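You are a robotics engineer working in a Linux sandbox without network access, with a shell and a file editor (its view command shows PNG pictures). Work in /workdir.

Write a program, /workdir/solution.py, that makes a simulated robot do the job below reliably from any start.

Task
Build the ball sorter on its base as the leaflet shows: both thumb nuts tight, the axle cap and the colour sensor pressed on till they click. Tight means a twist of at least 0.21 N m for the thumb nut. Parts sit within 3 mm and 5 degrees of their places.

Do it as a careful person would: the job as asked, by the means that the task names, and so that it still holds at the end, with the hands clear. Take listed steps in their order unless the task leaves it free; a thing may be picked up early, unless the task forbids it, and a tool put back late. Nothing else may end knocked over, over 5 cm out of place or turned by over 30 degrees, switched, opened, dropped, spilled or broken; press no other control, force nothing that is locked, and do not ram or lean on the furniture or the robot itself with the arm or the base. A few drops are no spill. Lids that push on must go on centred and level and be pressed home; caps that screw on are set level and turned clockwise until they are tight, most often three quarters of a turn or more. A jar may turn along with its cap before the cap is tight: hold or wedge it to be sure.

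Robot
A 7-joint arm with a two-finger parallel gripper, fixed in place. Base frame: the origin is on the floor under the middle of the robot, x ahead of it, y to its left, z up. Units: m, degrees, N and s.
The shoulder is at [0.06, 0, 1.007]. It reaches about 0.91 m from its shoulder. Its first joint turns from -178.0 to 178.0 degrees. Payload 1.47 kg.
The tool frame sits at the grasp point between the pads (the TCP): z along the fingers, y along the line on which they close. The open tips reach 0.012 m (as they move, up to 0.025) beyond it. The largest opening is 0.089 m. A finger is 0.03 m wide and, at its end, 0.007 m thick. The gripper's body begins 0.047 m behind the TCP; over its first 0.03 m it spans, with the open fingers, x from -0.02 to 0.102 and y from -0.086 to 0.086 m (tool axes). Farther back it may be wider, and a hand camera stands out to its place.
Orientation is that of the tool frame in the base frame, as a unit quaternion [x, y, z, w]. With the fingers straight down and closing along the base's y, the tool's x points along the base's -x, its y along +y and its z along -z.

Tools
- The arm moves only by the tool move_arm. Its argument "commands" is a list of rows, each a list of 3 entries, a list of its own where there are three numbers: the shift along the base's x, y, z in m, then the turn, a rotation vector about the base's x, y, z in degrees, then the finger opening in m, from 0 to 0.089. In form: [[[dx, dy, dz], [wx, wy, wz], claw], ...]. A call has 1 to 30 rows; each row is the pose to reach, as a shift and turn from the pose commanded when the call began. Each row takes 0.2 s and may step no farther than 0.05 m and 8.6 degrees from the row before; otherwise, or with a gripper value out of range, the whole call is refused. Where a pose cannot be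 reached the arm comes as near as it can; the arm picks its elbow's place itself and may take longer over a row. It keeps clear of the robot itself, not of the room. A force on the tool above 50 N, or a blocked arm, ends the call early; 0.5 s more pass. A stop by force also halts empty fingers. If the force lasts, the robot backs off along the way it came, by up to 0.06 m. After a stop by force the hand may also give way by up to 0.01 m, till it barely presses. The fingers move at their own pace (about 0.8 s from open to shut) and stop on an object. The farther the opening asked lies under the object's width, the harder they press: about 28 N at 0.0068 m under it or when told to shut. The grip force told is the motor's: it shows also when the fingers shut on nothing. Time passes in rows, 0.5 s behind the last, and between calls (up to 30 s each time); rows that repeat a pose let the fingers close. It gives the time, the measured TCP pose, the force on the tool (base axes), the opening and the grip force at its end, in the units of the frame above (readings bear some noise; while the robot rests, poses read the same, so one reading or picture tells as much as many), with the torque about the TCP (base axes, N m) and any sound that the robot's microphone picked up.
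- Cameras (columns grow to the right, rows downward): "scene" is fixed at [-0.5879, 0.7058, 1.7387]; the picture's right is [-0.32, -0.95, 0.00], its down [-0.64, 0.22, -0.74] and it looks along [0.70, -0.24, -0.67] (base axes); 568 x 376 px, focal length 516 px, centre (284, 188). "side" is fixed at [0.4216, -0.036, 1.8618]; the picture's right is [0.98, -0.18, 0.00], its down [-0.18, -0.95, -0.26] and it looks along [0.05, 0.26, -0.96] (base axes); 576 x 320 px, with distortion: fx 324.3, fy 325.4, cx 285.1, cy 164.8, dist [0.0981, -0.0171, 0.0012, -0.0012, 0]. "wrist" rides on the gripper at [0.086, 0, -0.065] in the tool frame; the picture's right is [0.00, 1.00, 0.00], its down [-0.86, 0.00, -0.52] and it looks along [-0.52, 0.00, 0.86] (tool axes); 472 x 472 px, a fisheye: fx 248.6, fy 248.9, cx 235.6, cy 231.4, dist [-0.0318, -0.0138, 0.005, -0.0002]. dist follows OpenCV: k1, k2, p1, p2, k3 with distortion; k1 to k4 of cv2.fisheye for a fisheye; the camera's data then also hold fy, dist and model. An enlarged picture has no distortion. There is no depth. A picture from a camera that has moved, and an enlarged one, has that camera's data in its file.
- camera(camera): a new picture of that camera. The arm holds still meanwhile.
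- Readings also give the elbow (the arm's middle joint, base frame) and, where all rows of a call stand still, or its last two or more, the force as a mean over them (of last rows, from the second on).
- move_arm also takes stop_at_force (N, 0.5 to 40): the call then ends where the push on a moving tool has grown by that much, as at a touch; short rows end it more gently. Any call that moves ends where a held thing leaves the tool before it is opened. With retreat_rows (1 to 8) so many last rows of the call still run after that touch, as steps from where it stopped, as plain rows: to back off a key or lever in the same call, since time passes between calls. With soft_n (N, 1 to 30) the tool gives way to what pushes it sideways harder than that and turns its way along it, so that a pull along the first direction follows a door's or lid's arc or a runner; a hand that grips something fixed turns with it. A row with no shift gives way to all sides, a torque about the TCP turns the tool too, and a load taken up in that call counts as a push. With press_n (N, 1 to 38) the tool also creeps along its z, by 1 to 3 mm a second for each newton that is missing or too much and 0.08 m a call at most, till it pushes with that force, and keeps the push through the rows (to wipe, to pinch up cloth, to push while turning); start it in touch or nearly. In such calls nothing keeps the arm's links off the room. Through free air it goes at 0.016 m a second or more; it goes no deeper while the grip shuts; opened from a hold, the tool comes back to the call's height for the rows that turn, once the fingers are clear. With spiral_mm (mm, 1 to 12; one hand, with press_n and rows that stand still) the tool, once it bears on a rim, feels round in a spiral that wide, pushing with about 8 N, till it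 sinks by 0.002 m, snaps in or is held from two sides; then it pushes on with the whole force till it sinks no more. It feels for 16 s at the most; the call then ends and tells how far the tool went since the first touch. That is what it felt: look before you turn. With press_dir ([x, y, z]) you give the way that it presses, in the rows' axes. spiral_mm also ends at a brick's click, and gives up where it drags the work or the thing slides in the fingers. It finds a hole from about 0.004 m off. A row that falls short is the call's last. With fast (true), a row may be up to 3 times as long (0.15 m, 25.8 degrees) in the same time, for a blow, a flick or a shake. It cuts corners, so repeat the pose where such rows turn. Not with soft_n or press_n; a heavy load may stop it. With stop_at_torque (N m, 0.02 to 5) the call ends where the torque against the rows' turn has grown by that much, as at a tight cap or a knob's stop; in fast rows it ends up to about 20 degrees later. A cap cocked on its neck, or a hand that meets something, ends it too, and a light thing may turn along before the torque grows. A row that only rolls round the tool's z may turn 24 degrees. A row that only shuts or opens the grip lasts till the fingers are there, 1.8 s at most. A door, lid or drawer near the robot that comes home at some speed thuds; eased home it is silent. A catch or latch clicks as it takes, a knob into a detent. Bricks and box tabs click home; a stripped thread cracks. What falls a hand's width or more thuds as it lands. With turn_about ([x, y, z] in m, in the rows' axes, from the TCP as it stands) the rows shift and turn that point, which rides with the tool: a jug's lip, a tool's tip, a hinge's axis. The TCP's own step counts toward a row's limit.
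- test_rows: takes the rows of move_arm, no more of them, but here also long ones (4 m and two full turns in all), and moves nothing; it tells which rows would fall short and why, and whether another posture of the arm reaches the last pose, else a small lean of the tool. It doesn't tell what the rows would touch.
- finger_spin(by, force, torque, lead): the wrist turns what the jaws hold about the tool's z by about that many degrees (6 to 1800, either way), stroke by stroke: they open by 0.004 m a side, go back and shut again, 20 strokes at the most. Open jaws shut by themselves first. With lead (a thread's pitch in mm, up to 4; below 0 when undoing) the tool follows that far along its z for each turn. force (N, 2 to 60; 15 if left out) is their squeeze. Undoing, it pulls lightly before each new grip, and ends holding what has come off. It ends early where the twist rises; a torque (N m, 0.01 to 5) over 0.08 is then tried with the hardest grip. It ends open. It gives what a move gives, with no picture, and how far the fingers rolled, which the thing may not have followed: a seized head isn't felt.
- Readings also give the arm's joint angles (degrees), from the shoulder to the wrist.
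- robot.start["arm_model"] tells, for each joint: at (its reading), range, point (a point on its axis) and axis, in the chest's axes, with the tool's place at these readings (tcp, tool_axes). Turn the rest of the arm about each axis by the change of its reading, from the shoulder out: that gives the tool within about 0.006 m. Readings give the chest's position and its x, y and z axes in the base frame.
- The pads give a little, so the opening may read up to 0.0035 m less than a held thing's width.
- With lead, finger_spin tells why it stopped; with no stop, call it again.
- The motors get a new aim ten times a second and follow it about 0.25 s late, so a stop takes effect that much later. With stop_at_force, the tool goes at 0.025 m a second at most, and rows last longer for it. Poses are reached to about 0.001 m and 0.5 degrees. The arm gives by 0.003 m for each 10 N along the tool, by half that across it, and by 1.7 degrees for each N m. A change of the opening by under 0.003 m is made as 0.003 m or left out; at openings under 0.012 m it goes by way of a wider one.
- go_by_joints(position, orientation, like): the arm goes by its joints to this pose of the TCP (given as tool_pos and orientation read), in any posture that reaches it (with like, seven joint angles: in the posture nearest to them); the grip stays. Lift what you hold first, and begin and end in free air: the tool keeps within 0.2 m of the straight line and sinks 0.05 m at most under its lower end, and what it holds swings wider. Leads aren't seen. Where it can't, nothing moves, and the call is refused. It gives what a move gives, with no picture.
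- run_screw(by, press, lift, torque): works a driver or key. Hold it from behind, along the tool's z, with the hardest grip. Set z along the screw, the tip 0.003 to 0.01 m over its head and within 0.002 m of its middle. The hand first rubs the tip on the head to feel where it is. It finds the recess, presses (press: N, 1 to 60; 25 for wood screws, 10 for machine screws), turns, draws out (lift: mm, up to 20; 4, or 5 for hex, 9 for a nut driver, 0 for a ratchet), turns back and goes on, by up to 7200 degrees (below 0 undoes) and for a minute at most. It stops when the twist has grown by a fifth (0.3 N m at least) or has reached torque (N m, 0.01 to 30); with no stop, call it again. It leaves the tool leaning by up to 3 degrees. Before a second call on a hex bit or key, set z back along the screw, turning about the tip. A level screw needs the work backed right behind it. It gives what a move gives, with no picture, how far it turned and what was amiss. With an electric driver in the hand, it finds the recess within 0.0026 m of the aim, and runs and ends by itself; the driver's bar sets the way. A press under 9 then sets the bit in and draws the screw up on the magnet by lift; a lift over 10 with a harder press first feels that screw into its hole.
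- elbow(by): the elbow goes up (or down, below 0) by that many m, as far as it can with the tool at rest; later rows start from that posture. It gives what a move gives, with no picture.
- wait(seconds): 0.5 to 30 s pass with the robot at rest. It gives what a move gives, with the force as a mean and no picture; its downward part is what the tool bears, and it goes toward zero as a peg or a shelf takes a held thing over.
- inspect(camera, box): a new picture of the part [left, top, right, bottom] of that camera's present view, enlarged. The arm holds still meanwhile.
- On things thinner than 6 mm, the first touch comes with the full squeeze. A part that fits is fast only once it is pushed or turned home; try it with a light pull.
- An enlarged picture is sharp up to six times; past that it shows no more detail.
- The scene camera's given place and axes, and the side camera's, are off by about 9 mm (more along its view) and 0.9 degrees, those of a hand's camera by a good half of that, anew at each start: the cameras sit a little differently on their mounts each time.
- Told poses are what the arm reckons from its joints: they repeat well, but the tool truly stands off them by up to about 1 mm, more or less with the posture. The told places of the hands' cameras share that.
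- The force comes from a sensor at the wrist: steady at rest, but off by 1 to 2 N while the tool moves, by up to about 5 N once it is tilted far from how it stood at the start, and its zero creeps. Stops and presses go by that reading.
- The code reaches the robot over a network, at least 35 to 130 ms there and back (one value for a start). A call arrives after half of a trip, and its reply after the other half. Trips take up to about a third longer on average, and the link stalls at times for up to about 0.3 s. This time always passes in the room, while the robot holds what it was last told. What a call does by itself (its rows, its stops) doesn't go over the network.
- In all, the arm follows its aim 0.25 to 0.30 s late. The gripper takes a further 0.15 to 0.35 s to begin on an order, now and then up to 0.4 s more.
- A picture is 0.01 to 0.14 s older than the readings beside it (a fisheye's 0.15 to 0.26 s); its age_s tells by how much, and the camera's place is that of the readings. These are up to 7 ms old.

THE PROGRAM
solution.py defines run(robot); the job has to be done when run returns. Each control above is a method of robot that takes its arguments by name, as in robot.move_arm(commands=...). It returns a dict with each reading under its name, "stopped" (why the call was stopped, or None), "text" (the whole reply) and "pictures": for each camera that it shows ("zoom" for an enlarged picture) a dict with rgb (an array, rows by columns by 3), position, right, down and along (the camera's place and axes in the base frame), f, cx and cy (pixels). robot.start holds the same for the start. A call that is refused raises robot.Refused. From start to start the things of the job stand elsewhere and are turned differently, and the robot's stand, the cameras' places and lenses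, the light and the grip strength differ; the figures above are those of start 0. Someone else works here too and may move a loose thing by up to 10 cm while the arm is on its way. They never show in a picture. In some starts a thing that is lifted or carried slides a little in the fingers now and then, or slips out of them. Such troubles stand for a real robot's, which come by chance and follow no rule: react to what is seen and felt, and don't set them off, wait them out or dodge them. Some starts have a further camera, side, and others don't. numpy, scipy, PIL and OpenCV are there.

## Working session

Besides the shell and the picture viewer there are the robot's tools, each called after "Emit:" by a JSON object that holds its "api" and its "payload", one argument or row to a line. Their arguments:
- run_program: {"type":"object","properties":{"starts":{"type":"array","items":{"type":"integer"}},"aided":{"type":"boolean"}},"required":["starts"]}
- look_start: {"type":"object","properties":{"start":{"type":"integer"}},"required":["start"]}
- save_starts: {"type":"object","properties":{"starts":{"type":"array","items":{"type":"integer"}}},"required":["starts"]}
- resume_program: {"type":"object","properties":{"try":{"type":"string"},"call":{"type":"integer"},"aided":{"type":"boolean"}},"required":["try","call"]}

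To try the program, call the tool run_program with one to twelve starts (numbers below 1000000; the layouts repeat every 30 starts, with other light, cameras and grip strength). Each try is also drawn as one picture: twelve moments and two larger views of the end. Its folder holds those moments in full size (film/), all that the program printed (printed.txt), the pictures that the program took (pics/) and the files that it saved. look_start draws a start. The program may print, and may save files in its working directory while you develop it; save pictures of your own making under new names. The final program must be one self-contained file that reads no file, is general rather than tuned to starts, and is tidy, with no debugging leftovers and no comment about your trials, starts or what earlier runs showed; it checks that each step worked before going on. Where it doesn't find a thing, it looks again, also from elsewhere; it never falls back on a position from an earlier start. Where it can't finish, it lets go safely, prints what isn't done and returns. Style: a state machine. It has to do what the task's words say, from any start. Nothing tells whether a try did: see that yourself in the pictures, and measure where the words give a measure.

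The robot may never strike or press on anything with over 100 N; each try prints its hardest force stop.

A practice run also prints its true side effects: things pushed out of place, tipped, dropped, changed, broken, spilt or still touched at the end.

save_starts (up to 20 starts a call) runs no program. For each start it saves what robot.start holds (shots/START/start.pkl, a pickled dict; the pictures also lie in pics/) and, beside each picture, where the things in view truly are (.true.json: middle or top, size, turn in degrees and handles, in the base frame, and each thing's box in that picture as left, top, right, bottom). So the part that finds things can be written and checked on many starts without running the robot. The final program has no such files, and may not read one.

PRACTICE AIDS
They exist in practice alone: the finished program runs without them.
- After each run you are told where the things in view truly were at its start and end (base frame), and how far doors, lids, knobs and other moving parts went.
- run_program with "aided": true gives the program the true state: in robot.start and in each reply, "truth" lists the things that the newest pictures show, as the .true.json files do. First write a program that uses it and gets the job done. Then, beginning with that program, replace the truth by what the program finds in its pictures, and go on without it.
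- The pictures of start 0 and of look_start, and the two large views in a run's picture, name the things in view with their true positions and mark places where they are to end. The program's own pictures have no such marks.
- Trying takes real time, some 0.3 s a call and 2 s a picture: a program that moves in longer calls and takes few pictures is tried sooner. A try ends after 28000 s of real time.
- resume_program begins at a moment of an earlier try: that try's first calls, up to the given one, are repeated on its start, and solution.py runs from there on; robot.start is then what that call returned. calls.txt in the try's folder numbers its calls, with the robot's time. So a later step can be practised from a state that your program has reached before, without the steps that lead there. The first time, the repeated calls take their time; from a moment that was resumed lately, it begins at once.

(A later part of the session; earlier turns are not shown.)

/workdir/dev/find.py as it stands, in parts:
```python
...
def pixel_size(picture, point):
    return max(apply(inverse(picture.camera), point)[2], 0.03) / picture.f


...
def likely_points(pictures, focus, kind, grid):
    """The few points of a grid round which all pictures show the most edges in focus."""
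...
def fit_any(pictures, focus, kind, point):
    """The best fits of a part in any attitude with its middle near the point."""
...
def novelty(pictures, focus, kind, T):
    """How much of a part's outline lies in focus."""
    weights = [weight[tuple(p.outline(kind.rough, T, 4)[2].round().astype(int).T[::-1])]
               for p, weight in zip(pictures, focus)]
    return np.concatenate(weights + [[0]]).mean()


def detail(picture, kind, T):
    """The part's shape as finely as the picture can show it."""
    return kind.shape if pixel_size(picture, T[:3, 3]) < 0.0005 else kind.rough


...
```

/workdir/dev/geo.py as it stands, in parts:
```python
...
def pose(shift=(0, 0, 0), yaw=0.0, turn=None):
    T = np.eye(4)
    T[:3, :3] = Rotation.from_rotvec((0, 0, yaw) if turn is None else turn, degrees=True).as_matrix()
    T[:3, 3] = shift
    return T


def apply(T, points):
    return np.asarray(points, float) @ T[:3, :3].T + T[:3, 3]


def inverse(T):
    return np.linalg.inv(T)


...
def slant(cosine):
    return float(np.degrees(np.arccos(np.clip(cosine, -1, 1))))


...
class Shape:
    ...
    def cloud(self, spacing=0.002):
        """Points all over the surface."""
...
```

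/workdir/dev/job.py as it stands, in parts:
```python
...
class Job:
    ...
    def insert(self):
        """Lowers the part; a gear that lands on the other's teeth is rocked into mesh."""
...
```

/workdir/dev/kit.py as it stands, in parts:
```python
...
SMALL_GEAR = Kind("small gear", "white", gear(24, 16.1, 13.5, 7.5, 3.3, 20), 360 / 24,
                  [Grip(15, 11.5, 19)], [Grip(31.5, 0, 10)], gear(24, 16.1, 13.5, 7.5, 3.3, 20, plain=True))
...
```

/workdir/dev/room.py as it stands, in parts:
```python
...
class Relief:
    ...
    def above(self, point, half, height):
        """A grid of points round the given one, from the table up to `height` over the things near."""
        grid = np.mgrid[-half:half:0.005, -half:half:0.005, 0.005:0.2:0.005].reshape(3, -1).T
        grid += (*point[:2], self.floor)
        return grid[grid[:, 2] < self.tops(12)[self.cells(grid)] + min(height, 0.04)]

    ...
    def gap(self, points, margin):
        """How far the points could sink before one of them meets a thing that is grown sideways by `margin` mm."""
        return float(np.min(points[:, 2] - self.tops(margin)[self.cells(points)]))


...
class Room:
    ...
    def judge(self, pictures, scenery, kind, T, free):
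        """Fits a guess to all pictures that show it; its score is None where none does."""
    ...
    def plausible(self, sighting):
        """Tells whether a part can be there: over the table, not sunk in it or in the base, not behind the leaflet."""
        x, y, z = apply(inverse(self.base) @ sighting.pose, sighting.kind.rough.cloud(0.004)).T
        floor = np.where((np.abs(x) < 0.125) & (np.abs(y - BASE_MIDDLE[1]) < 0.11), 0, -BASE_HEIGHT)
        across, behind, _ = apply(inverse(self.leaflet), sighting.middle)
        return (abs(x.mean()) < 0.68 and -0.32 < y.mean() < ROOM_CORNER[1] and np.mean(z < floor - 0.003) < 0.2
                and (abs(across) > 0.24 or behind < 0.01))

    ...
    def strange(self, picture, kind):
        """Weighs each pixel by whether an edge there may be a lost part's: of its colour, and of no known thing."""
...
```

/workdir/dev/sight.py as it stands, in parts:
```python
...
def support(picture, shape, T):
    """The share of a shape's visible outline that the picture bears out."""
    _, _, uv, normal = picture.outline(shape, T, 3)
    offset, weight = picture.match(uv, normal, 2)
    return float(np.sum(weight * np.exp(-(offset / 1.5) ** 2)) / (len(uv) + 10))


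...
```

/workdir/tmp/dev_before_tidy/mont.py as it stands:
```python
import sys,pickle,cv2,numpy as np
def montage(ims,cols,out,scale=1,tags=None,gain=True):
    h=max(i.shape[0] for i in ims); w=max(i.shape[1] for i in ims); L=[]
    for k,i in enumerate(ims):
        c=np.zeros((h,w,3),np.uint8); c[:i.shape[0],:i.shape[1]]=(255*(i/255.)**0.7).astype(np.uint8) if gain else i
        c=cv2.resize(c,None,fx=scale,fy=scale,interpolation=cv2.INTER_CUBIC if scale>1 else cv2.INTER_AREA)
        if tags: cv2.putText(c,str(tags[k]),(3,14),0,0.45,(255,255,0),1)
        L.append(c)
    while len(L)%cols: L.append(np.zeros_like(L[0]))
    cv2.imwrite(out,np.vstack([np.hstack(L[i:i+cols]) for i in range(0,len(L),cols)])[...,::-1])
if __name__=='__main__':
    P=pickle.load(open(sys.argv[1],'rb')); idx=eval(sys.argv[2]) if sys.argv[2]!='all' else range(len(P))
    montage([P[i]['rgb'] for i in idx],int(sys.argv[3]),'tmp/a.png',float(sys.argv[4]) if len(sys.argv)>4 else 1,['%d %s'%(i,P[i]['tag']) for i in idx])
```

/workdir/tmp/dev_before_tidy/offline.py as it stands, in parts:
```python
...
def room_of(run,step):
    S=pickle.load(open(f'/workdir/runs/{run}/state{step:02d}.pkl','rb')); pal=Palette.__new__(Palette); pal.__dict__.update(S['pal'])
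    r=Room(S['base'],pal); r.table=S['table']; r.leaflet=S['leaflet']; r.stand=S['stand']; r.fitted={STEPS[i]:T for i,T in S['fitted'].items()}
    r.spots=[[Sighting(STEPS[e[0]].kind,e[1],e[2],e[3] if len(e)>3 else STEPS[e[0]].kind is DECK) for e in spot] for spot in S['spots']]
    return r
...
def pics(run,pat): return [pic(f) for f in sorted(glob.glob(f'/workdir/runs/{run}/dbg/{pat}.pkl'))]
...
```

View /workdir/tmp/a.png

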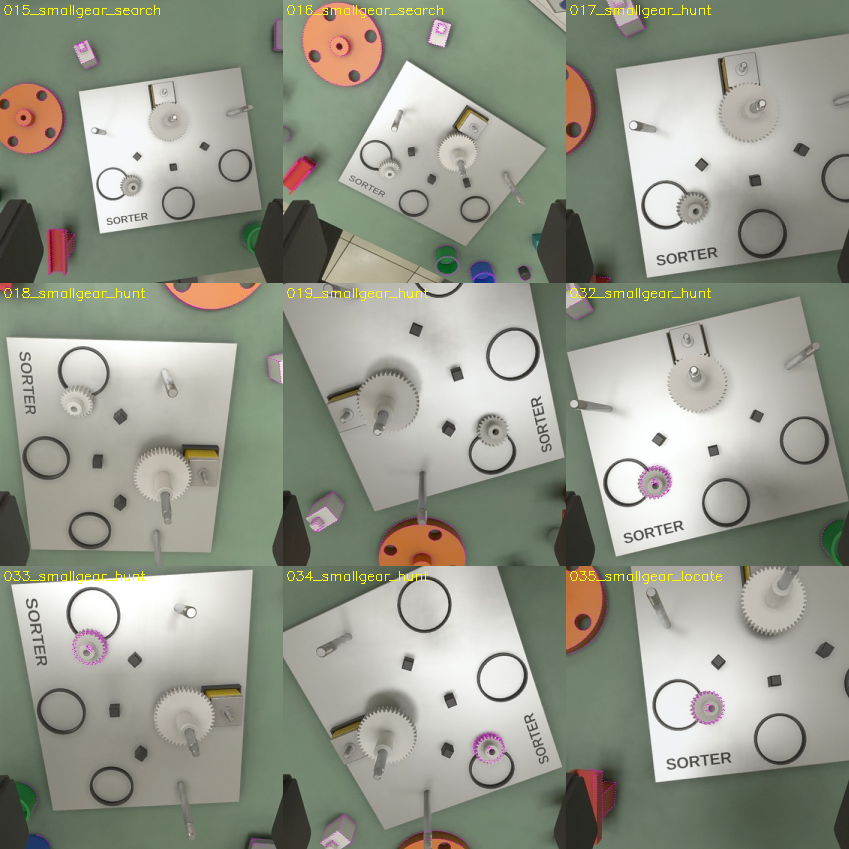

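```bash
cd /workdir && cat dev/find.py; cat dev/dbg.py | sed -n 1,60p; ls -t tmp/*.py | head -20
```

```text
from sight import *
from kit import *

HUES = {"red": (-60, -13), "orange": (-13, 9), "yellow": (9, 60),
        "green": (80, 135), "teal": (135, 168), "blue": (168, 240)}
FOUND, LIKELY, SURE = 0.25, 0.4, 0.6


def tint(rgb):
    """Warmth, greenness and brightness; the first two hardly change with light and shade."""
    red, green, blue = np.moveaxis(np.log(rgb + np.float32(8)), -1, 0)
    return np.stack([red - blue, green - (red + blue) / 2, (red + green + blue) / 3], axis=-1)


class Palette:
    """Sorts pixels by colour, with the bare base as grey and the table round it as the background."""

    def __init__(self, pictures, base):
        grid = np.mgrid[-0.2:0.2:0.004, -0.2:0.12:0.004].reshape(2, -1).T
        beyond = np.max(np.abs(grid - (0, -0.042)) - (0.128, 0.112), axis=1)
        colours, places = [], []
        for p in pictures:
            uv = p.project(apply(base, np.c_[grid, np.where(beyond < 0, 0, -BASE_HEIGHT)])).round().astype(int)
            inside = ((uv >= 0) & (uv < p.size)).all(1)
            colours.append(p.rgb[uv[inside, 1], uv[inside, 0]])
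            places.append(beyond[inside])
        colours, places = np.vstack(colours), np.concatenate(places)
        self.grey = np.median(tint(colours[(places < -0.008) & (colours.max(1) < 235)]), axis=0)
        self.table = np.median(tint(colours[places > 0.012]), axis=0)

    def masks(self, picture):
        if "colours" not in picture.maps:
            shade = tint(cv2.GaussianBlur(picture.rgb.astype(np.float32), (0, 0), 1.0))
            warm, green = np.moveaxis(shade[..., :2] - self.grey[:2], -1, 0)
            vivid, hue = np.hypot(warm, green) > 0.3, wrap(np.degrees(np.arctan2(green, warm)) - 90) + 90
            table = np.linalg.norm(shade[..., :2] - self.table[:2], axis=-1) < 0.085
            light = shade[..., 2] - (np.median(shade[table, 2]) if table.any() else self.table[2])
            masks = {name: vivid & (hue >= low) & (hue < high) for name, (low, high) in HUES.items()}
            plain = ~vivid & ~table
            masks.update(table=table, grey=plain, white=plain & (light > 0),
                         black=(plain & (light < 0.25)) | (~vivid & (light < -0.8)), mixed=plain | masks["yellow"])
            picture.maps["colours"] = masks
        return picture.maps["colours"]


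def silhouette(picture, triangles):
    """The pixels that the triangles cover."""
    mask = np.zeros(picture.rgb.shape[:2], np.uint8)
    local = apply(inverse(picture.camera), triangles)
    front = np.sum(np.cross(local[:, 1] - local[:, 0], local[:, 2] - local[:, 0]) * local[:, 0], axis=1) < 0
    for corners in picture.pixels(local[front & (local[..., 2].min(1) > 0.005)]).clip(-9000, 9000):
        cv2.fillConvexPoly(mask, (corners * 16).astype(np.int32), 1, shift=4)
    return mask.view(bool)


def grown(mask, pixels):
    side = 2 * max(int(round(pixels)), 1) + 1
    return cv2.dilate(mask.view(np.uint8), np.ones((side, side), np.uint8)).view(bool)


def pixel_size(picture, point):
    return max(apply(inverse(picture.camera), point)[2], 0.03) / picture.f


def screened(picture):
    """The pixels taken up by the hand and by other known things that stand in the way."""
    if picture.maps.get("blockers") is not picture.blockers:
        picture.maps.update(blockers=picture.blockers, screened=silhouette(picture, np.vstack(picture.blockers)))
    return picture.maps["screened"]


def rate(picture, palette, kind, T, scenery):
    """How well a picture bears out a part at T (0 to 1); None where too little of it is in view."""
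    uv = picture.project(apply(T, kind.shape.points))
    if np.mean(((uv > 2) & (uv < picture.size - 3)).all(1)) < (0.5 if kind is DECK else 0.9):
        return None
    triangles = kind.rough.triangles(T)
    upward = unit(np.cross(triangles[:, 1] - triangles[:, 0], triangles[:, 2] - triangles[:, 0]))[:, 2] > 0.3
    body, top = silhouette(picture, triangles), silhouette(picture, triangles[upward])
    if not top.any() or screened(picture)[body].mean() > 0.25:
        return None
    pixel = pixel_size(picture, T[:3, 3])
    mask = palette.masks(picture)[kind.colour]
    around = grown(body, 0.006 / pixel) & ~grown(body, 0.002 / pixel) & ~screened(picture) & ~scenery
    light = picture.tone.mean(2)
    alike = mask[around] & (np.abs(light[around] - np.median(light[top])) < 0.45)
    fill, spill = mask[top & ~screened(picture)].mean(), alike.sum() / (around.sum() + 1)
    return support(picture, detail(picture, kind, T), T) * fill * (1 - spill) ** 2


def blobs(picture, mask, table, kind, z):
    """Spots where a patch of about the part's size stands out in the mask, with bare table near."""
    pixel = pixel_size(picture, picture.on_plane(picture.size / 2, z))
    half = np.sqrt(kind.size[0] * kind.size[1]) / 2 / pixel
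    shrink = max(half / 4, 1.0)
    small = cv2.resize(np.dstack([mask, table]).astype(np.float32), None, fx=1 / shrink, fy=1 / shrink,
                       interpolation=cv2.INTER_AREA)
    inner, outer = (cv2.GaussianBlur(small, (0, 0), k * half / shrink, borderType=cv2.BORDER_CONSTANT)
                    for k in (0.7, 1.6))
    response = (inner - outer)[..., 0]
    highest = response >= cv2.dilate(response, np.ones((7, 7)))
    peaks = np.argwhere(highest & (response > 0.2) & (outer[..., 1] > 0.15))
    return [picture.on_plane((peak[::-1] + 0.5) * shrink - 0.5, z) for peak in peaks]


def turnings(kind, rest, point):
    """The part in the resting pose `rest` with its middle over the point, in every heading that looks different."""
    period = 360 if rest[2, 2] ** 2 < 0.99 else 0 if kind.round else kind.period
    turned = [pose(yaw=yaw) @ rest for yaw in np.arange(0, period or 1, np.clip(0.55 / kind.size.max(), 4, 15))]
    return [pose(np.r_[(point - apply(T, kind.middle))[:2], 0]) @ T for T in turned]


def fit_near(picture, kind, point, rest):
    """The best fits of a part that lies in the resting pose `rest` with its middle near the point."""
    length = kind.size.max()
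    found = search(picture, kind.rough, turnings(kind, rest, point), 0.01 + 0.25 * length, 0.0007 + length / 130)
    return [refit([picture], kind, T, kind is DECK) for score, T in found[:3] if score > max(0.25, 0.85 * found[0][0])]


def likely_points(pictures, focus, kind, grid):
    """The few points of a grid round which all pictures show the most edges in focus."""
    score = np.ones(len(grid))
    for picture, weight in zip(pictures, focus):
        edges = edge_maps(picture, 2).max(0).clip(0) * cv2.resize(weight, None, fx=0.5, fy=0.5) ** 2
        density = cv2.GaussianBlur(edges, (0, 0), 0.4 * kind.size.mean() / pixel_size(picture, grid.mean(0)) / 2,
                                   borderType=cv2.BORDER_CONSTANT)
        u, v = (picture.project(grid) / 2).astype(int).clip(0, np.array(density.shape[::-1]) - 1).T
        score *= density[v, u] + 0.01
    points, least = [], 0.15 * score.max()
    while len(points) < 3 and score.max() > least:
        points.append(grid[score.argmax()])
        score[np.linalg.norm(grid - points[-1], axis=1) < 0.6 * kind.size.max()] = 0
    return points


def fit_any(pictures, focus, kind, point):
    """The best fits of a part in any attitude with its middle near the point."""
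    length = kind.size.max()
    span, grain = 0.01 + 0.25 * length, 0.0007 + length / 130
    guesses = [raised(T, point[2] - apply(T, kind.middle)[2])
               for tilt in kind.tilts for T in turnings(kind, tilt, point)]
    fits = []
    for _, T in search(pictures[0], kind.rough, guesses, span, grain, focus=focus[0])[:120]:
        views = [search(p, kind.rough, [T], span, grain, focus=weight) for p, weight in zip(pictures, focus)]
        if all(views):
            middle = meeting([p.camera[:3, 3] for p in pictures], [apply(view[0][1], kind.middle) for view in views])
            fits.append((sum(view[0][0] for view in views), pose(middle - apply(T, kind.middle)) @ T))
    fits.sort(key=lambda fit: -fit[0])
    return [refit(pictures, kind, refit(pictures, kind, T, True), True) for _, T in fits[:8]]


def novelty(pictures, focus, kind, T):
    """How much of a part's outline lies in focus."""
    weights = [weight[tuple(p.outline(kind.rough, T, 4)[2].round().astype(int).T[::-1])]
               for p, weight in zip(pictures, focus)]
    return np.concatenate(weights + [[0]]).mean()


def detail(picture, kind, T):
    """The part's shape as finely as the picture can show it."""
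    return kind.shape if pixel_size(picture, T[:3, 3]) < 0.0005 else kind.rough


def polish(pictures, kind, T, doubt, frame, reaches=(4, 3, 2)):
    """Refines a part's pose; a gear is first turned to match its teeth."""
    sharpest = min(pictures, key=lambda picture: pixel_size(picture, T[:3, 3]))
    shape = detail(sharpest, kind, T)
    if shape is not kind.rough:
        turned = [T @ pose(yaw=kind.period * k / 5) for k in range(-2, 3)]
        T = search(sharpest, shape, turned, 0.0015, 0.0003, frame[:3, 2])[0][1]
    return refine(pictures, shape, T, doubt, reaches, frame)


def refit(pictures, kind, T, free=False):
    """Improves the pose of a loose part; unless it is `free`, it keeps its height and its slant."""
    doubt = (4, 4, 6, 4, 4, 4) if free else (3, 3, 0, 0, 0, 6 if kind.period or T[2, 2] ** 2 < 0.99 else 0)
    return polish(pictures, kind, T, doubt, pose(apply(T, kind.middle)), (8, 5, 3, 3, 2) if free else (4, 3, 2))


def as_seen(picture, kind, T):
    """The pose shifted by the little that the arm's own error displaces things in one picture."""
    return refine([picture], detail(picture, kind, T), T, (0.5, 0.5, 0, 0, 0, 0), (3, 2))


def nudge(picture, kind, T, span=0.004):
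    """Finds a part that should lie within `span` of T."""
    found = search(picture, kind.rough, [T], span, 0.0005)
    return refit([picture], kind, found[0][1]) if found else T


def find_held(picture, kind, expected, pads):
    """Where a part sits between the pads, as (support, pose): as expected, slid a little, or swung right round."""
    def fit(lengths, swings, rolls, span, doubt):
        level = hand_pose(pads[:3, 3], heading(pads[:, 1]) + 90)
        guesses = [about(pads, pose((0, 0, dz), turn=(0, swing, 0))) @ about(level, pose(turn=(roll, 0, 0))) @ expected
                   for dz in lengths for swing in swings for roll in rolls]
        coarseness = 2 if span > 0.01 else 1
        fits = [T for _, T in search(picture, kind.rough, guesses, span, 0.0004 * coarseness, pads[:3, 2])]
        fits = fits[:3 + len(guesses) // 100]
        for _ in range(coarseness):
            fits = [polish([picture], kind, T, doubt, pads, (10, 6, 4, 3, 2)) for T in fits]
        return max(((support(picture, kind.shape, T), T) for T in fits), key=lambda fit: fit[0], default=(0, expected))

    best = fit([0], [0], [0], 0.003, (1, 0.5, 0.15, 0.2, 0.4, 1))
    slight = (0, -3, 3, -6, 6, -10, 10, -15, 15, -21, 21)
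    slid = fit((0, 0.002, 0.004, 0.007), slight, [0], 0.005, (1, 0.5, 1, 0.2, 3, 1))
    picture.stages = [best, slid]  #D
    best = slid if slid[0] > best[0] + 0.08 else best
    if best[0] < 0.6:
        swung = fit((0, 0.005, 0.01), range(-48, 49, 6), range(-24, 25, 6), 0.014, (3, 2, 3, 4, 4, 3))
        picture.stages.append(swung)  #D
        best = swung if swung[0] > best[0] + 0.15 else best
    return best
import pickle, time, base64, zlib, re, os
RESUME = None
DEV = {}
_n = [0]
def log(job, *a):
    line = '%5.0f %s: ' % (job.arm.reply['time'], job.step.kind.name if job.step else '') + ' '.join(str(x) for x in a)
    open('log.txt', 'a').write(line + '\n')
def sound(r):
    return [l for l in r['text'].split('\n') if re.search('sound|click|thud|crack|micro', l, re.I)]
def delta(A, B):
    D = inverse(A) @ B
    return '(%.1f %.1f %.1f | %.1f %.1f %.1f)' % (*(D[:3, 3] * 1000), *Rotation.from_matrix(D[:3, :3]).as_rotvec(degrees=True))
def keep(job, tag, pictures, items):
    os.makedirs('dbg', exist_ok=True)
    for p in pictures:
        name = 'dbg/%03d_%s_%s' % (_n[0], job.step.kind.name.replace(' ', '') if job.step else '', tag); _n[0] += 1
        im = (255 * (p.rgb / 255.) ** 0.7).astype(np.uint8)
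        for shape, T in items:
            for u in p.outline(shape, T, 4)[2]: im[int(round(u[1])), int(round(u[0])):int(round(u[0])) + 2] = (255, 0, 255)
        cv2.imwrite(name + '.jpg', im[..., ::-1], [1, 92])
        d = {a: v for a, v in p.__dict__.items() if a not in ('tone', 'maps')}
        pickle.dump(dict(pic=d, poses=[T for _, T in items], held=job.held, opening=job.arm.opening, base=job.room.base if job.room else None, time=job.arm.reply['time']), open(name + '.pkl', 'wb'))
def checkpoint(job):
    r = job.room; kinds = [s.kind for s in STEPS]
    S = dict(time=job.arm.reply['time'], base=r.base, table=r.table, leaflet=r.leaflet, stand=r.stand[::4].astype('f4'), pal=r.palette.__dict__, fitted={STEPS.index(s): T for s, T in r.fitted.items()},
             spots=[[(kinds.index(s.kind), s.pose, s.score, s.free) for s in spot] for spot in r.spots], corr=job.eye.correction, mounts=job.eye.mounts, lens={k: v for k, v in job.eye.lens.items() if k != 'rgb'})
    pickle.dump(S, open('state%02d.pkl' % len(r.fitted), 'wb'))
def resume(job):
    if not RESUME: return None
    S = pickle.loads(zlib.decompress(base64.b64decode(RESUME))); pal = Palette.__new__(Palette); pal.__dict__.update(S['pal'])
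    r = job.room = Room(S['base'], pal); r.table = S['table']; r.leaflet = S['leaflet']; r.stand = S['stand']; r.fitted = {STEPS[i]: T for i, T in S['fitted'].items()}
    r.spots = [[Sighting(STEPS[e[0]].kind, e[1], e[2], e[3] if len(e) > 3 else STEPS[e[0]].kind is DECK) for e in spot] for spot in S['spots']]
    job.eye.correction = S['corr']; job.eye.mounts = S['mounts']; job.eye.lens = dict(S['lens'], rgb=np.zeros((472, 472, 3)))
    return job.next_step

def unusual(r):
    std = ('time', 'tool_pos', 'orientation', 'wrist_force', 'mean force', 'ft_torque', 'gripper_', 'joint', 'elbow', 'chest', 'stopped in row', 'fingers rolled', 'strokes', 'truth', 'stopped: the held', 'stopped: the twist')
    L = [l for l in r.get('text', '').split('\n') if l.strip() and not l.startswith(std)]
    if L: open('log.txt', 'a').write('%5.0f    ! %s\n' % (r['time'], ' / '.join(L)[:400]))

def true(job, picture, kind, T):
    try:
        th = picture.truth
        if not th: return ''
        if isinstance(th, dict): th = th.get('things') or sum((v if isinstance(v, list) else v.get('things', []) for v in th.values()), [])
        th = [t for t in th if t['name'].split()[-1] == kind.name.split()[-1] and ('gear' not in kind.name or t['name'] == kind.name)]
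        if not th: return ''
        m = apply(T, kind.middle); t = min(th, key=lambda t: np.linalg.norm(t['centre'] - m))
        return 'TRUE d %s tilt %s' % (((t['centre'] - m) * 1000).round(1).tolist(), t['tilt'])
    except Exception as e:
        return 'TRUE? %r %s' % (e, str(picture.truth)[:200])
_toppled = set()
def topple_due(job):
    i = STEPS.index(job.step)
    if 'share' in DEV:
        seed = int(job.robot.start['pictures']['scene']['rgb'].sum()) if 'scene' in job.robot.start['pictures'] else 0
        DEV['topple'] = [k for k, x in enumerate(np.random.default_rng(seed).random(20)) if x < DEV['share'][k > 10]]
        del DEV['share']; log(job, 'topple plan', DEV['topple'])
    return i in DEV.get('topple', ()) and i not in _toppled and job.part.kind is job.step.kind
def topple(job):
tmp/sol_042.py
tmp/e53.py
tmp/cmpkit.py
tmp/e52.py
tmp/e51.py
tmp/sol_040.py
tmp/sum.py
tmp/e50.py
tmp/e49.py
tmp/e48.py
tmp/e47.py
tmp/g4.py
tmp/e46.py
tmp/g3.py
tmp/sol_final_a.py
tmp/g2.py
tmp/g1.py
tmp/e45.py
tmp/b1.py
tmp/e44.py
```

```bash
cd /workdir && cat dev/sight.py; grep -n "SMALL_GEAR\|def gear" -A4 dev/kit.py | head -60
```

```text
from geo import *
from arm import *

BINS = 8


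def edge_maps(picture, shrink):
    """For each of eight directions, how clearly the picture has an edge that way near each pixel."""
    if shrink not in picture.maps:
        tone = cv2.resize(picture.tone, None, fx=1 / shrink, fy=1 / shrink, interpolation=cv2.INTER_AREA)
        grey = tone.mean(2, keepdims=True)
        tone = np.dstack([grey, tone - grey])
        gx, gy = cv2.Sobel(tone, -1, 1, 0) / 4, cv2.Sobel(tone, -1, 0, 1) / 4
        xx, xy, yy = (gx * gx).sum(2), (gx * gy).sum(2), (gy * gy).sum(2)
        power, direction = xx + yy, 0.5 * np.arctan2(2 * xy, xx - yy)
        maps = []
        for k in range(BINS):
            response = power / (power + 0.06 ** 2) * np.cos(direction - k * np.pi / BINS) ** 8
            maps.append(cv2.GaussianBlur(cv2.dilate(response.astype(np.float32), np.ones((3, 3))), (0, 0), 0.8))
        picture.maps[shrink] = np.array(maps) - 0.5 * cv2.blur(np.mean(maps, axis=0), (9, 9))
    return picture.maps[shrink]


def search(picture, shape, guesses, span, grain=0.001, plane=(0, 0, 1), focus=None):
    """Slides the outline of each guessed pose up to `span` within a plane; returns (score, pose), best first.

    `focus` weighs the picture's edges, pixel by pixel.
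    """
    middle = (shape.points.min(0) + shape.points.max(0)) / 2
    eye = picture.camera[:3, 3]
    pixel = np.linalg.norm(apply(guesses[0], middle) - eye) / picture.f
    shrink = int(np.clip(round(grain / pixel), 1, 6))
    reach = int(span / pixel / shrink) + 1
    maps = edge_maps(picture, shrink)
    if focus is not None:
        maps = maps * cv2.resize(focus, maps.shape[:0:-1], interpolation=cv2.INTER_AREA)
    maps = np.pad(maps, ((0, 0), (reach, reach), (reach, reach)))
    spacing = 2.0 * shrink if span < 0.005 else max(2.0 * shrink, np.ptp(shape.points, axis=0).max() / pixel / 28)
    found = []
    for T in guesses:
        _, _, uv, normal = picture.outline(shape, T, spacing)
        if len(uv) < 12:
            continue
        bins = np.round(np.arctan2(normal[:, 1], normal[:, 0]) / np.pi * BINS).astype(int) % BINS
        total = np.zeros((2 * reach + 1,) * 2, np.float32)
        for (u, v), k in zip(((uv + 0.5) // shrink).astype(int).clip(0, picture.size // shrink - 1), bins):
            total += maps[k, v:v + 2 * reach + 1, u:u + 2 * reach + 1]
        row, column = np.unravel_index(total.argmax(), total.shape)
        centre = apply(T, middle)
        ray = picture.rays(picture.project(centre) + shrink * np.array([column - reach, row - reach]))
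        shift = eye + ray * ((centre - eye) @ plane) / (ray @ plane) - centre
        found.append((total.max() / (len(uv) + 4), pose(shift) @ T))
    return sorted(found, key=lambda item: -item[0])


def small_move(x):
    """The pose for a shift in mm and a turn in degrees."""
    return pose(x[:3] * MM, turn=x[3:6])


def align(pictures, shape, placement, spread, reaches, first=None):
    """Fits a shape's edges to the pictures' edges.

    placement(x) gives the shape's pose and the cameras' poses for parameters x, expected within `spread` of zero.
    """
    spread = np.maximum(np.asarray(spread, float), 1e-4)
    x = np.zeros(len(spread)) if first is None else first
    for reach in reaches:
        T, cameras = placement(x)
        samples = []
        for picture, camera in zip(pictures, cameras):
            picture.camera = camera
            edge, t, uv, normal = picture.outline(shape, T, 4)
            offset, weight = picture.match(uv, normal, reach)
            ends = shape.points[shape.edges[edge]]
            samples.append((ends[:, 0] + (ends[:, 1] - ends[:, 0]) * t[:, None], normal,
                            np.sum(uv * normal, axis=1) + offset, weight))

        def misses(y):
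            body, eyes = placement(y)
            return np.concatenate([np.sum(p.pixels(apply(inverse(eye) @ body, points)) * normal, axis=1) - goal
                                   for p, eye, (points, normal, goal, _) in zip(pictures, eyes, samples)])

        miss = misses(x)
        jacobian = np.stack([(misses(x + 0.01 * e) - miss) / 0.01 if s > 1e-3 else 0 * miss
                             for e, s in zip(np.eye(len(x)), spread)], axis=1)
        trust, step = np.concatenate([s[3] for s in samples]), np.zeros(len(x))
        for scale in (1.0, 0.6, 0.4, 0.3, 0.25, 0.25):
            weight = 0.3 * trust / (1 + ((miss + jacobian @ step) / (reach * scale)) ** 2) ** 2
            step = -np.linalg.solve(jacobian.T @ (jacobian * weight[:, None]) + np.diag(spread ** -2),
                                    jacobian.T @ (weight * miss) + x / spread ** 2)
        x = x + step
    for picture, camera in zip(pictures, placement(x)[1]):
        picture.camera = camera
    return x


def refine(pictures, shape, T, spread, reaches=(8, 5, 3, 3, 2), frame=None):
    """Improves a pose; `spread` is its doubt in mm and degrees along the axes of `frame`."""
    frame = pose(T[:3, 3]) if frame is None else frame
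    cameras, local = [p.camera for p in pictures], inverse(frame) @ T
    x = align(pictures, shape, lambda y: (frame @ small_move(y) @ local, cameras), spread, reaches)
    return frame @ small_move(x) @ local


def support(picture, shape, T):
    """The share of a shape's visible outline that the picture bears out."""
    _, _, uv, normal = picture.outline(shape, T, 3)
    offset, weight = picture.match(uv, normal, 2)
    return float(np.sum(weight * np.exp(-(offset / 1.5) ** 2)) / (len(uv) + 10))


class Eye:
    """The hand camera. `correction` leads from its pose as the robot tells it to its true pose."""

    def __init__(self, robot, arm):
        self.robot, self.arm = robot, arm
        if "wrist" not in robot.start["pictures"]: return  #D
        self.lens = robot.start["pictures"]["wrist"]
        self.mounts = [inverse(arm.pose) @ Picture(self.lens).told]
        self.correction = np.eye(4)

    @property
    def told_mount(self):
        mount = np.median(self.mounts, axis=0)
        mount[:3, :3] = Rotation.from_matrix(np.array(self.mounts)[:, :3, :3]).mean().as_matrix()
        return mount

    @property
    def mount(self):
        return self.told_mount @ self.correction

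    def stand(self, point, distance, yaw, pitch=0.0):
        """The tool pose from which the point lies on the camera's axis."""
        T = hand_pose((0, 0, 0), yaw, pitch)
        return pose(point - apply(T @ self.mount, (0, 0, distance))) @ T

    def vantage(self, point, distance, turn, slope, allowed):
        """A tool pose in easy reach from which the camera looks at the point, about `slope` off the plumb line."""
        plumb = np.degrees(np.arctan2(-self.mount[0, 2], self.mount[2, 2]))
        poses = [self.stand(point, distance * farther, bearing(point) + turn * share, plumb - slope + lean)
                 for farther in (1, 1.2, 1.4) for share in (1, 0.6, 0.3, 0)
                 for lean in sorted(range(-50, 36, 5), key=abs)]
        best = next((T for T in poses if easy(T) and allowed(T)), None)
        return min(poses, key=lambda T: (not allowed(T), stretch(T))) if best is None else best

    def look(self, point, half):
        """An enlarged picture that spans `half` to either side of the point."""
        local = apply(inverse(self.arm.pose @ self.mount), point)
        depth = max(local[2], 0.03)
        corners = (local[:2] + half * np.array([(-1, -1), (-1, 1), (1, -1), (1, 1)])) / depth
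        lens = self.lens
        matrix = np.array([[lens["f"], 0, lens["cx"]], [0, lens["fy"], lens["cy"]], [0, 0, 1.0]])
        uv = cv2.fisheye.distortPoints(corners[None], matrix, np.asarray(lens["dist"], float))[0]
        size = np.array(lens["rgb"].shape[1::-1])
        box = np.r_[np.clip(uv.min(0), 0, size - 40), np.clip(uv.max(0), 40, size)]
        reply = self.robot.inspect(camera="wrist", box=box.round().astype(int).tolist())
        picture = Picture(reply["pictures"]["zoom"])
        picture.truth = reply.get("truth")  #D
        if len(self.mounts) < 30:
            self.mounts.append(inverse(self.arm.pose) @ picture.told)
        picture.camera = picture.told @ self.correction
        picture.tool = picture.told @ inverse(self.told_mount)
        picture.blockers = [hand_triangles(picture.tool, self.arm.opening)]
        return picture

    def calibrate(self, pictures, shape, T, height_doubt):
        """Finds how the camera really sits, and the pose of the shape that all pictures show."""
        def placement(x):
            correction = self.correction @ small_move(x[6:12])
            return (T @ small_move(x[:6]),
                    [pose(x[12 + 3 * k:15 + 3 * k] * MM) @ p.told @ correction for k, p in enumerate(pictures)])

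        def misses(scaled):
            body, cameras = placement(scaled * spread)
            return np.concatenate([scaled] + [(p.pixels(apply(inverse(camera) @ body, marks)) - uv).ravel()
                                              for p, camera, uv in zip(pictures, cameras, seen)])

        marks, seen = shape.points[:8], []
        for p in pictures:
            p.camera = p.told @ self.correction
            alone = refine([p], shape, search(p, shape, [T], 0.035, 0.0015)[0][1], (5, 5, 10, 1, 1, 2))
            seen.append(p.project(apply(alone, marks)))
        spread = np.r_[10, 10, height_doubt, 0, 0, 5, 6, 6, 6, 1, 1, 1, np.full(3 * len(pictures), 0.3)]
        first = least_squares(misses, np.zeros(len(spread)), loss="soft_l1").x * spread
        x = align(pictures, shape, placement, spread, (4, 3, 3, 2), first)
        T = placement(x)[0]
        self.correction = self.correction @ small_move(x[6:12])
        return T
5:def gear(teeth, tip, root, hub, bore, height, plain=False):
6-    """A spur gear with a tooth on its x axis; `plain` leaves the teeth out."""
7-    top = lathe([(hub, 10), (hub, height - 1), (hub - 1, height), (bore, height), (bore, 10)], True, 24)
8-    if plain:
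9-        return lathe([((tip + root) / 2, 0), ((tip + root) / 2, 10)]) + top
--
151:SMALL_GEAR = Kind("small gear", "white", gear(24, 16.1, 13.5, 7.5, 3.3, 20), 360 / 24,
152-                  [Grip(15, 11.5, 19)], [Grip(31.5, 0, 10)], gear(24, 16.1, 13.5, 7.5, 3.3, 20, plain=True))
153-CHUTES = {c: Kind(c + " chute", c, chute(), 360,
154-                  [Grip(24, 22, 48, 90)], [Grip(24, 1, 22, 0), Grip(67, 34, 52, 0, cost=3)]) for c in COLOURS}
155-CUPS = {c: Kind(c + " cup", c, lathe([(21.2, 0), (22, 0.8), (22, 28), (19, 28), (19, 4)]), ROUND,
--
198:    Step(SMALL_GEAR, seat(z=29), MOTOR),
199-    *[Step(CHUTES[c], seat(y=-68, yaw=-90, turn=angle)) for c, angle in COLOURS.items()],
200-    *[Step(CUPS[c], seat(y=-125, turn=angle)) for c, angle in COLOURS.items()],
201-    *[Step(PILLAR, seat(x=x)) for x in (-98, 98)],
202-    Step(DECK, seat(z=62)),
```

```bash
cd /workdir && cat dev/offline.py dev/load.py; cat tmp/g4.py | head -40; ls tmp/h*.py 2>/dev/null; for f in tmp/h*.py; do echo "== $f"; head -30 $f; done 2>/dev/null | head -120
```

```text
import sys,glob,pickle,time; sys.path.insert(0,'/workdir/dev')
from plan import *
from mont import montage
def room_of(run,step):
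    S=pickle.load(open(f'/workdir/runs/{run}/state{step:02d}.pkl','rb')); pal=Palette.__new__(Palette); pal.__dict__.update(S['pal'])
    r=Room(S['base'],pal); r.table=S['table']; r.leaflet=S['leaflet']; r.stand=S['stand']; r.fitted={STEPS[i]:T for i,T in S['fitted'].items()}
    r.spots=[[Sighting(STEPS[e[0]].kind,e[1],e[2],e[3] if len(e)>3 else STEPS[e[0]].kind is DECK) for e in spot] for spot in S['spots']]
    return r
def pic(f):
    D=pickle.load(open(f,'rb')); p=Picture.__new__(Picture); p.__dict__.update(D['pic']); p.maps={}
    p.tone=cv2.GaussianBlur(np.log(p.rgb.astype(np.float32)+40),(0,0),0.9); p.info=D; p.name=f.split('/')[-1][:-4]
    return p
def pics(run,pat): return [pic(f) for f in sorted(glob.glob(f'/workdir/runs/{run}/dbg/{pat}.pkl'))]
def delta(A,B):
    D=inverse(A)@B
    return '(%.1f %.1f %.1f | %.1f %.1f %.1f)'%(*(D[:3,3]*1000),*Rotation.from_matrix(D[:3,:3]).as_rotvec(degrees=True))
def draw(p,items):
    im=(255*(p.rgb/255.)**0.7).astype(np.uint8)
    for shape,T in items:
        for u in p.outline(shape,T,4)[2]: im[int(round(u[1])),int(round(u[0])):int(round(u[0]))+2]=(255,0,255)
    return im
def show(ims,cols=4,scale=0.7,names=None): montage(ims,cols,'/workdir/tmp/a.png',scale,names,gain=False)
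import sys,pickle,json,glob,os; sys.path.insert(0,'/workdir/dev')
from geo import *
from mont import montage
def revive(d):
    p=Picture.__new__(Picture); p.__dict__.update(d); p.maps={}
    p.tone=cv2.GaussianBlur(np.log(p.rgb.astype(np.float32)+40),(0,0),0.9); return p
def survey(run):
    D=pickle.load(open(f'/workdir/runs/{run}/survey.pkl','rb')); D['pics']={k:[revive(d) for d in L] for k,L in D['pics'].items()}; return D
def truth(s):
    T={}
    for f in glob.glob(f'/workdir/shots/{s%30}/pics/*.true.json'):
        for t in json.load(open(f))['things']: T[(t['name'],tuple(t['centre']))]=t
    return list(T.values())
def draw(p,items,im=None):
    im=p.rgb.copy() if im is None else im
    for it in items:
        for u in p.outline(it[0],it[1],3)[2]: im[int(round(u[1])),int(round(u[0]))]=it[2] if len(it)>2 else (255,0,255)
    return im
import sys; sys.path.insert(0,'/workdir/dev')
from offline import *
run,step,pat,kind=sys.argv[1],int(sys.argv[2]),sys.argv[3],STEPS[int(sys.argv[2])].kind
r=room_of(run,step)
for p in pics(run,pat)[::8]:
    r.base=p.info['base']
    T=min(p.info['poses'],key=lambda T:np.linalg.norm(p.project(apply(T,kind.middle))-p.size/2))
    part=Sighting(kind,T,0.7,True); r.spots=[sp for sp in r.spots if sp[0].kind is not kind]+[[part]]
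    t=time.time(); w=dragging(part,r)
    print(p.name,apply(inverse(r.base),part.middle).round(3),w and (round(w[0],1),((w[1][1]-w[1][0])[:3,3]@r.base[:3,:3]).round(3),round(wrist_turn(w[1][0]))),round(time.time()-t,1))
tmp/h1.py
tmp/h2.py
== tmp/h1.py
import sys; sys.path.insert(0,'/workdir/dev')
from offline import *
import re,os
from multiprocessing import Pool
kinds={s.kind.name.replace(' ',''):s.kind for s in STEPS}
def cases(pats):
    for pat in pats:
        for run in sorted(glob.glob('/workdir/runs/'+pat)):
            fs=sorted(glob.glob(run+'/dbg/*_hunt.pkl')); last=None
            for i in range(0,len(fs),3):
                n=int(os.path.basename(fs[i])[:3]); name=os.path.basename(fs[i]).split('_')[1]
                between=[f for f in glob.glob(run+'/dbg/*_pregrasp.pkl') if last and last[0]<int(os.path.basename(f)[:3])<n]
                if not last or last[1]!=name or between: yield os.path.basename(run),fs[i:i+3],name
                last=(n,name)
def one(c):
    run,fs,name=c; P=[pic(f) for f in fs]; kind=kinds[name]; t=P[0].info.get('time',1e9)
    st=[int(f[-6:-4]) for f in sorted(glob.glob(f'/workdir/runs/{run}/state*.pkl')) if pickle.load(open(f,'rb'))['time']<=t and int(f[-6:-4])<20 and STEPS[int(f[-6:-4])].kind is kind][-1]
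    r=room_of(run,st); r.base=P[0].info['base']; step=STEPS[st]
    mine=[s for s in r.loose() if s.kind is kind]; seen=P[0].info['poses']
    r.spots=[sp for sp in r.spots if sp[0].kind is not kind or (len(mine)>1 and any(np.linalg.norm((sp[0].pose-T)[:3,3])<0.005 for T in seen))]
    point=apply(P[0].camera,(0,0,0.33)); t0=time.time(); r.hunt(P,kind,point,r.place(step)); dt=time.time()-t0
    S=sorted(r.debug,key=lambda s:-s.score); tr=[x for x in (P[0].truth or []) if x['name'].split()[-1]==kind.name.split()[-1]] if hasattr(P[0],'truth') else []
    txt='%s %s %s %.0fs '%(run,P[0].name[:3],name,dt)+str([(round(float(s.score),2),round(slant(s.pose[2,2]))) for s in S[:4]])
    if S and tr:
        x=min(tr,key=lambda x:np.linalg.norm(x['centre']-S[0].middle)); txt+=' true d %.0f tilt %s'%(1000*np.linalg.norm(x['centre']-S[0].middle),x['tilt'])
    ims=[]
    for p in P[:2]:
        im=draw(p,[(kind.shape,S[0].pose)] if S else [])
        if S:
            u,v=p.project(S[0].middle).astype(int); h=int(max(0.9*kind.size.max(),0.035)/pixel_size(p,S[0].middle)); im=np.pad(im,((h,h),(h,h),(0,0)))[v:v+2*h,u:u+2*h]
== tmp/h2.py
"""offline test of locate with upset kinds: all 4-picture locate sets"""
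import sys; sys.path.insert(0,'/workdir/dev')
from offline import *
import re,os
from multiprocessing import Pool
kinds={s.kind.name.replace(' ',''):s.kind for s in STEPS}
def cases(pats):
    for pat in pats:
        for run in sorted(glob.glob('/workdir/runs/'+pat)):
            fs=sorted(glob.glob(run+'/dbg/*_locate.pkl')); groups={}
            for f in fs: groups.setdefault(pickle.load(open(f,'rb'))['time'],[]).append(f)
            for g in groups.values():
                if len(g)==4: yield os.path.basename(run),g,os.path.basename(g[0]).split('_')[1]
def one(c):
    run,fs,name=c; P=[pic(f) for f in fs]; kind=kinds[name]; t=P[0].info['time']
    st=[int(f[-6:-4]) for f in sorted(glob.glob(f'/workdir/runs/{run}/state*.pkl')) if pickle.load(open(f,'rb'))['time']<=t and int(f[-6:-4])<20 and STEPS[int(f[-6:-4])].kind is kind][-1]
    r=room_of(run,st); r.base=P[0].info['base']; seen=P[0].info['poses']; r.upset={kind}
    point=meeting([p.camera[:3,3] for p in P],[p.on_plane(p.size/2,0.7) for p in P])
    r.spots=[sp for sp in r.spots if sp[0].kind is not kind or (np.linalg.norm(sp[0].middle-point)>0.03 and any(np.linalg.norm((sp[0].pose-T)[:3,3])<0.005 for T in seen))]
    tr=[x for p in P for x in (p.truth or []) if x['name'].split()[-1]==kind.name.split()[-1] and ('gear' not in kind.name or x['name']==kind.name)]
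    tr=min(tr,key=lambda x:np.linalg.norm(x['centre']-point)) if tr else None
    if tr is None or np.linalg.norm(tr['centre']-point)>0.05: tr=None
    def state():
        S=[s for s in r.loose() if s.kind is kind and np.linalg.norm(s.middle-point)<0.03]
        if not S: return None,'none'
        s=S[0]; return s,'%.2f t%.0f%s'%(s.score,slant(s.pose[2,2]),' free'*s.free)+(' d%.0f'%(1000*np.linalg.norm(tr['centre']-s.middle)) if tr else '')
    r.observe(P); s,a=state(); t0=time.time(); b=''
    if not s or s.score<SURE: r.hunt(P,kind,point,0.05); s,b=state()
    return '%s %s %s true %s | %s | %s (%.0fs)'%(run[:3]+run[9:],P[0].name[:3],name,tr and tr['tilt'],a,b if b!=a else '=',time.time()-t0)
if __name__=='__main__':
```

```bash
cd /workdir && cat > tmp/h3.py <<'E'
import sys; sys.path.insert(0,'/workdir/dev')
from offline import *
run='043_start79'
for pat in ('01[789]*hunt','02[234]*hunt','02[789]*hunt','03[234]*hunt'):
    r=room_of(run,2); P=pics(run,pat); kind=SMALL_GEAR; r.base=P[0].info['base']
    r.spots=[sp for sp in r.spots if sp[0].kind is not kind]
    point=apply(P[0].camera,(0,0,0.33)); span=0.13
    relief, scenery = r.relief(), [r.scenery(p) for p in P]
    focus=[r.strange(p,kind) for p in P]
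    places=likely_points(P,focus,kind,relief.above(point,span,0.6*kind.size.max()))
    print(pat,[apply(inverse(r.base),p).round(3) for p in places])
    for place in places:
        for T in fit_any(P,focus,kind,place)[:4]:
            s=r.judge(P,scenery,kind,T,True)
            print('   ',apply(inverse(r.base),s.middle).round(3),round(slant(s.pose[2,2])),s.score and round(s.score,2),r.plausible(s),round(relief.gap(apply(s.pose,kind.rough.cloud(0.004)),3),4),round(novelty(P,focus,kind,s.pose),2),[round(support(p,detail(p,kind,s.pose),s.pose),2) for p in P],[round(pixel_size(p,s.middle)*1000,2) for p in P])
E
OMP_NUM_THREADS=1 python3 tmp/h3.py
```

```text
01[789]*hunt [array([-0.059, -0.087,  0.003]), array([-0.079, -0.137,  0.003]), array([-0.059, -0.082,  0.023])]
    [-0.068 -0.087 -0.002] 179 0.33 False -0.0157 0.85 [0.34, 0.29, 0.41] [np.float64(0.64), np.float64(0.62), np.float64(0.64)]
    [-0.068 -0.089 -0.001] 162 0.29 False -0.0168 0.89 [0.32, 0.27, 0.34] [np.float64(0.64), np.float64(0.62), np.float64(0.64)]
    [-0.069 -0.09   0.003] 160 0.39 True -0.0127 0.9 [0.56, 0.28, 0.38] [np.float64(0.63), np.float64(0.61), np.float64(0.63)]
    [-0.066 -0.088 -0.001] 159 0.34 False -0.0167 0.89 [0.34, 0.32, 0.39] [np.float64(0.64), np.float64(0.62), np.float64(0.64)]
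    [-0.068 -0.136 -0.008] 71 0.42 False -0.0254 0.99 [0.49, 0.42, 0.45] [np.float64(0.65), np.float64(0.63), np.float64(0.64)]
    [-0.073 -0.139 -0.018] 109 0.36 False -0.0323 0.99 [0.4, 0.55, 0.32] [np.float64(0.67), np.float64(0.65), np.float64(0.66)]
    [-0.067 -0.144 -0.002] 110 0.52 False -0.0161 0.81 [0.59, 0.6, 0.41] [np.float64(0.64), np.float64(0.62), np.float64(0.63)]
    [-0.065 -0.131  0.007] 72 0.3 True -0.0101 0.99 [0.31, 0.35, 0.34] [np.float64(0.62), np.float64(0.61), np.float64(0.61)]
    [-0.068 -0.089 -0.001] 161 0.3 False -0.0168 0.89 [0.3, 0.27, 0.35] [np.float64(0.64), np.float64(0.62), np.float64(0.64)]
    [-0.069 -0.09   0.003] 161 0.4 True -0.0125 0.89 [0.56, 0.32, 0.36] [np.float64(0.63), np.float64(0.61), np.float64(0.63)]
    [-0.068 -0.09   0.002] 160 0.42 True -0.0133 0.87 [0.49, 0.41, 0.41] [np.float64(0.63), np.float64(0.62), np.float64(0.63)]
    [-0.069 -0.089 -0.   ] 162 0.34 False -0.0154 0.87 [0.33, 0.33, 0.4] [np.float64(0.63), np.float64(0.62), np.float64(0.64)]
02[234]*hunt [array([-0.059, -0.085,  0.003]), array([-0.079, -0.14 , -0.002]), array([-0.079, -0.135,  0.018])]
    [-0.068 -0.088 -0.01 ] 179 0.31 False -0.0244 0.87 [0.41, 0.39, 0.2] [np.float64(0.66), np.float64(0.61), np.float64(0.69)]
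    [-0.07  -0.091 -0.009] 162 0.28 False -0.0248 0.88 [0.29, 0.31, 0.3] [np.float64(0.65), np.float64(0.61), np.float64(0.68)]
    [-0.067 -0.088 -0.002] 162 0.38 False -0.0175 0.89 [0.44, 0.38, 0.35] [np.float64(0.64), np.float64(0.6), np.float64(0.67)]
    [-0.067 -0.087 -0.001] 160 0.34 False -0.0166 0.89 [0.35, 0.3, 0.43] [np.float64(0.64), np.float64(0.6), np.float64(0.67)]
    [-0.065 -0.133  0.   ] 75 0.33 False -0.0164 0.99 [0.37, 0.27, 0.38] [np.float64(0.64), np.float64(0.6), np.float64(0.65)]
    [-0.069 -0.144 -0.006] 99 0.41 False -0.0208 0.86 [0.44, 0.36, 0.5] [np.float64(0.65), np.float64(0.61), np.float64(0.66)]
    [-0.075 -0.138 -0.016] 110 0.36 False -0.0304 0.99 [0.34, 0.52, 0.35] [np.float64(0.67), np.float64(0.62), np.float64(0.69)]
    [-0.066 -0.136 -0.008] 71 0.38 False -0.0256 1.0 [0.39, 0.46, 0.32] [np.float64(0.65), np.float64(0.61), np.float64(0.67)]
    [-0.068 -0.134 -0.002] 75 0.36 False -0.0185 0.99 [0.43, 0.31, 0.4] [np.float64(0.64), np.float64(0.6), np.float64(0.66)]
    [-0.067 -0.143 -0.   ] 96 0.37 False -0.0149 0.85 [0.37, 0.3, 0.53] [np.float64(0.64), np.float64(0.6), np.float64(0.65)]
    [-0.068 -0.136 -0.002] 69 0.29 False -0.0194 1.0 [0.37, 0.22, 0.32] [np.float64(0.64), np.float64(0.6), np.float64(0.66)]
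    [-0.073 -0.149 -0.014] 111 0.42 False -0.0274 0.7 [0.45, 0.63, 0.27] [np.float64(0.66), np.float64(0.62), np.float64(0.68)]
02[789]*hunt [array([-0.063, -0.088, -0.002]), array([-0.083, -0.138,  0.003]), array([-0.063, -0.088,  0.018])]
    [-0.066 -0.088 -0.007] 179 0.3 False -0.0208 0.84 [0.36, 0.31, 0.33] [np.float64(0.65), np.float64(0.63), np.float64(0.65)]
    [-0.066 -0.089 -0.002] 160 0.36 False -0.0174 0.89 [0.35, 0.35, 0.41] [np.float64(0.64), np.float64(0.62), np.float64(0.64)]
    [-0.067 -0.09  -0.002] 162 0.32 False -0.0171 0.89 [0.32, 0.3, 0.42] [np.float64(0.64), np.float64(0.62), np.float64(0.64)]
    [-0.066 -0.089 -0.002] 159 0.38 False -0.0178 0.85 [0.43, 0.36, 0.44] [np.float64(0.64), np.float64(0.62), np.float64(0.64)]
    [-0.068 -0.134 -0.002] 71 0.42 False -0.019 0.99 [0.55, 0.38, 0.41] [np.float64(0.64), np.float64(0.62), np.float64(0.63)]
    [-0.073 -0.139 -0.018] 109 0.37 False -0.0322 0.99 [0.41, 0.55, 0.34] [np.float64(0.68), np.float64(0.65), np.float64(0.67)]
    [-0.067 -0.144 -0.002] 110 0.51 False -0.0156 0.78 [0.62, 0.49, 0.41] [np.float64(0.64), np.float64(0.62), np.float64(0.63)]
    [-0.101 -0.146 -0.005] 53 0.23 False -0.0233 0.85 [0.32, 0.29, 0.35] [np.float64(0.65), np.float64(0.61), np.float64(0.66)]
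    [-0.069 -0.091 -0.001] 162 0.36 False -0.0166 0.88 [0.46, 0.33, 0.35] [np.float64(0.64), np.float64(0.62), np.float64(0.64)]
    [-0.068 -0.09  -0.001] 162 0.33 False -0.0161 0.86 [0.27, 0.34, 0.46] [np.float64(0.64), np.float64(0.62), np.float64(0.64)]
    [-0.068 -0.087 -0.002] 177 0.37 False -0.0159 0.84 [0.39, 0.32, 0.47] [np.float64(0.64), np.float64(0.62), np.float64(0.64)]
    [-0.067 -0.09  -0.002] 162 0.33 False -0.017 0.89 [0.33, 0.31, 0.41] [np.float64(0.64), np.float64(0.62), np.float64(0.64)]
03[234]*hunt [array([-0.06 , -0.086,  0.003]), array([-0.085, -0.141, -0.007]), array([-0.075, -0.136,  0.013])]
    [-0.069 -0.087 -0.002] 179 0.39 False -0.0154 0.86 [0.36, 0.37, 0.5] [np.float64(0.64), np.float64(0.6), np.float64(0.67)]
    [-0.067 -0.087 -0.002] 160 0.38 False -0.0171 0.9 [0.45, 0.29, 0.49] [np.float64(0.64), np.float64(0.6), np.float64(0.67)]
    [-0.067 -0.087 -0.001] 159 0.38 False -0.0167 0.89 [0.47, 0.28, 0.44] [np.float64(0.64), np.float64(0.6), np.float64(0.67)]
    [-0.067 -0.087 -0.003] 162 0.37 False -0.0178 0.89 [0.45, 0.3, 0.44] [np.float64(0.64), np.float64(0.6), np.float64(0.67)]
    [-0.067 -0.133  0.   ] 75 0.38 False -0.0166 0.99 [0.42, 0.33, 0.41] [np.float64(0.64), np.float64(0.6), np.float64(0.65)]
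    [-0.073 -0.146 -0.014] 97 0.42 False -0.029 0.87 [0.46, 0.43, 0.41] [np.float64(0.67), np.float64(0.62), np.float64(0.68)]
    [-0.067 -0.133  0.001] 73 0.38 False -0.0163 1.0 [0.39, 0.44, 0.35] [np.float64(0.64), np.float64(0.6), np.float64(0.65)]
    [-0.075 -0.138 -0.017] 109 0.33 False -0.0309 0.99 [0.33, 0.45, 0.32] [np.float64(0.67), np.float64(0.62), np.float64(0.69)]
    [-0.067 -0.133  0.   ] 74 0.41 False -0.0165 1.0 [0.54, 0.3, 0.42] [np.float64(0.64), np.float64(0.6), np.float64(0.65)]
    [-0.07  -0.134  0.025] 114 0.25 True 0.0118 0.8 [0.26, 0.39, 0.17] [np.float64(0.59), np.float64(0.55), np.float64(0.61)]
    [-0.07  -0.143 -0.001] 96 0.36 False -0.0155 0.86 [0.33, 0.3, 0.56] [np.float64(0.64), np.float64(0.6), np.float64(0.65)]
    [-0.069 -0.135 -0.006] 72 0.36 False -0.0229 1.0 [0.48, 0.3, 0.37] [np.float64(0.65), np.float64(0.61), np.float64(0.66)]
```

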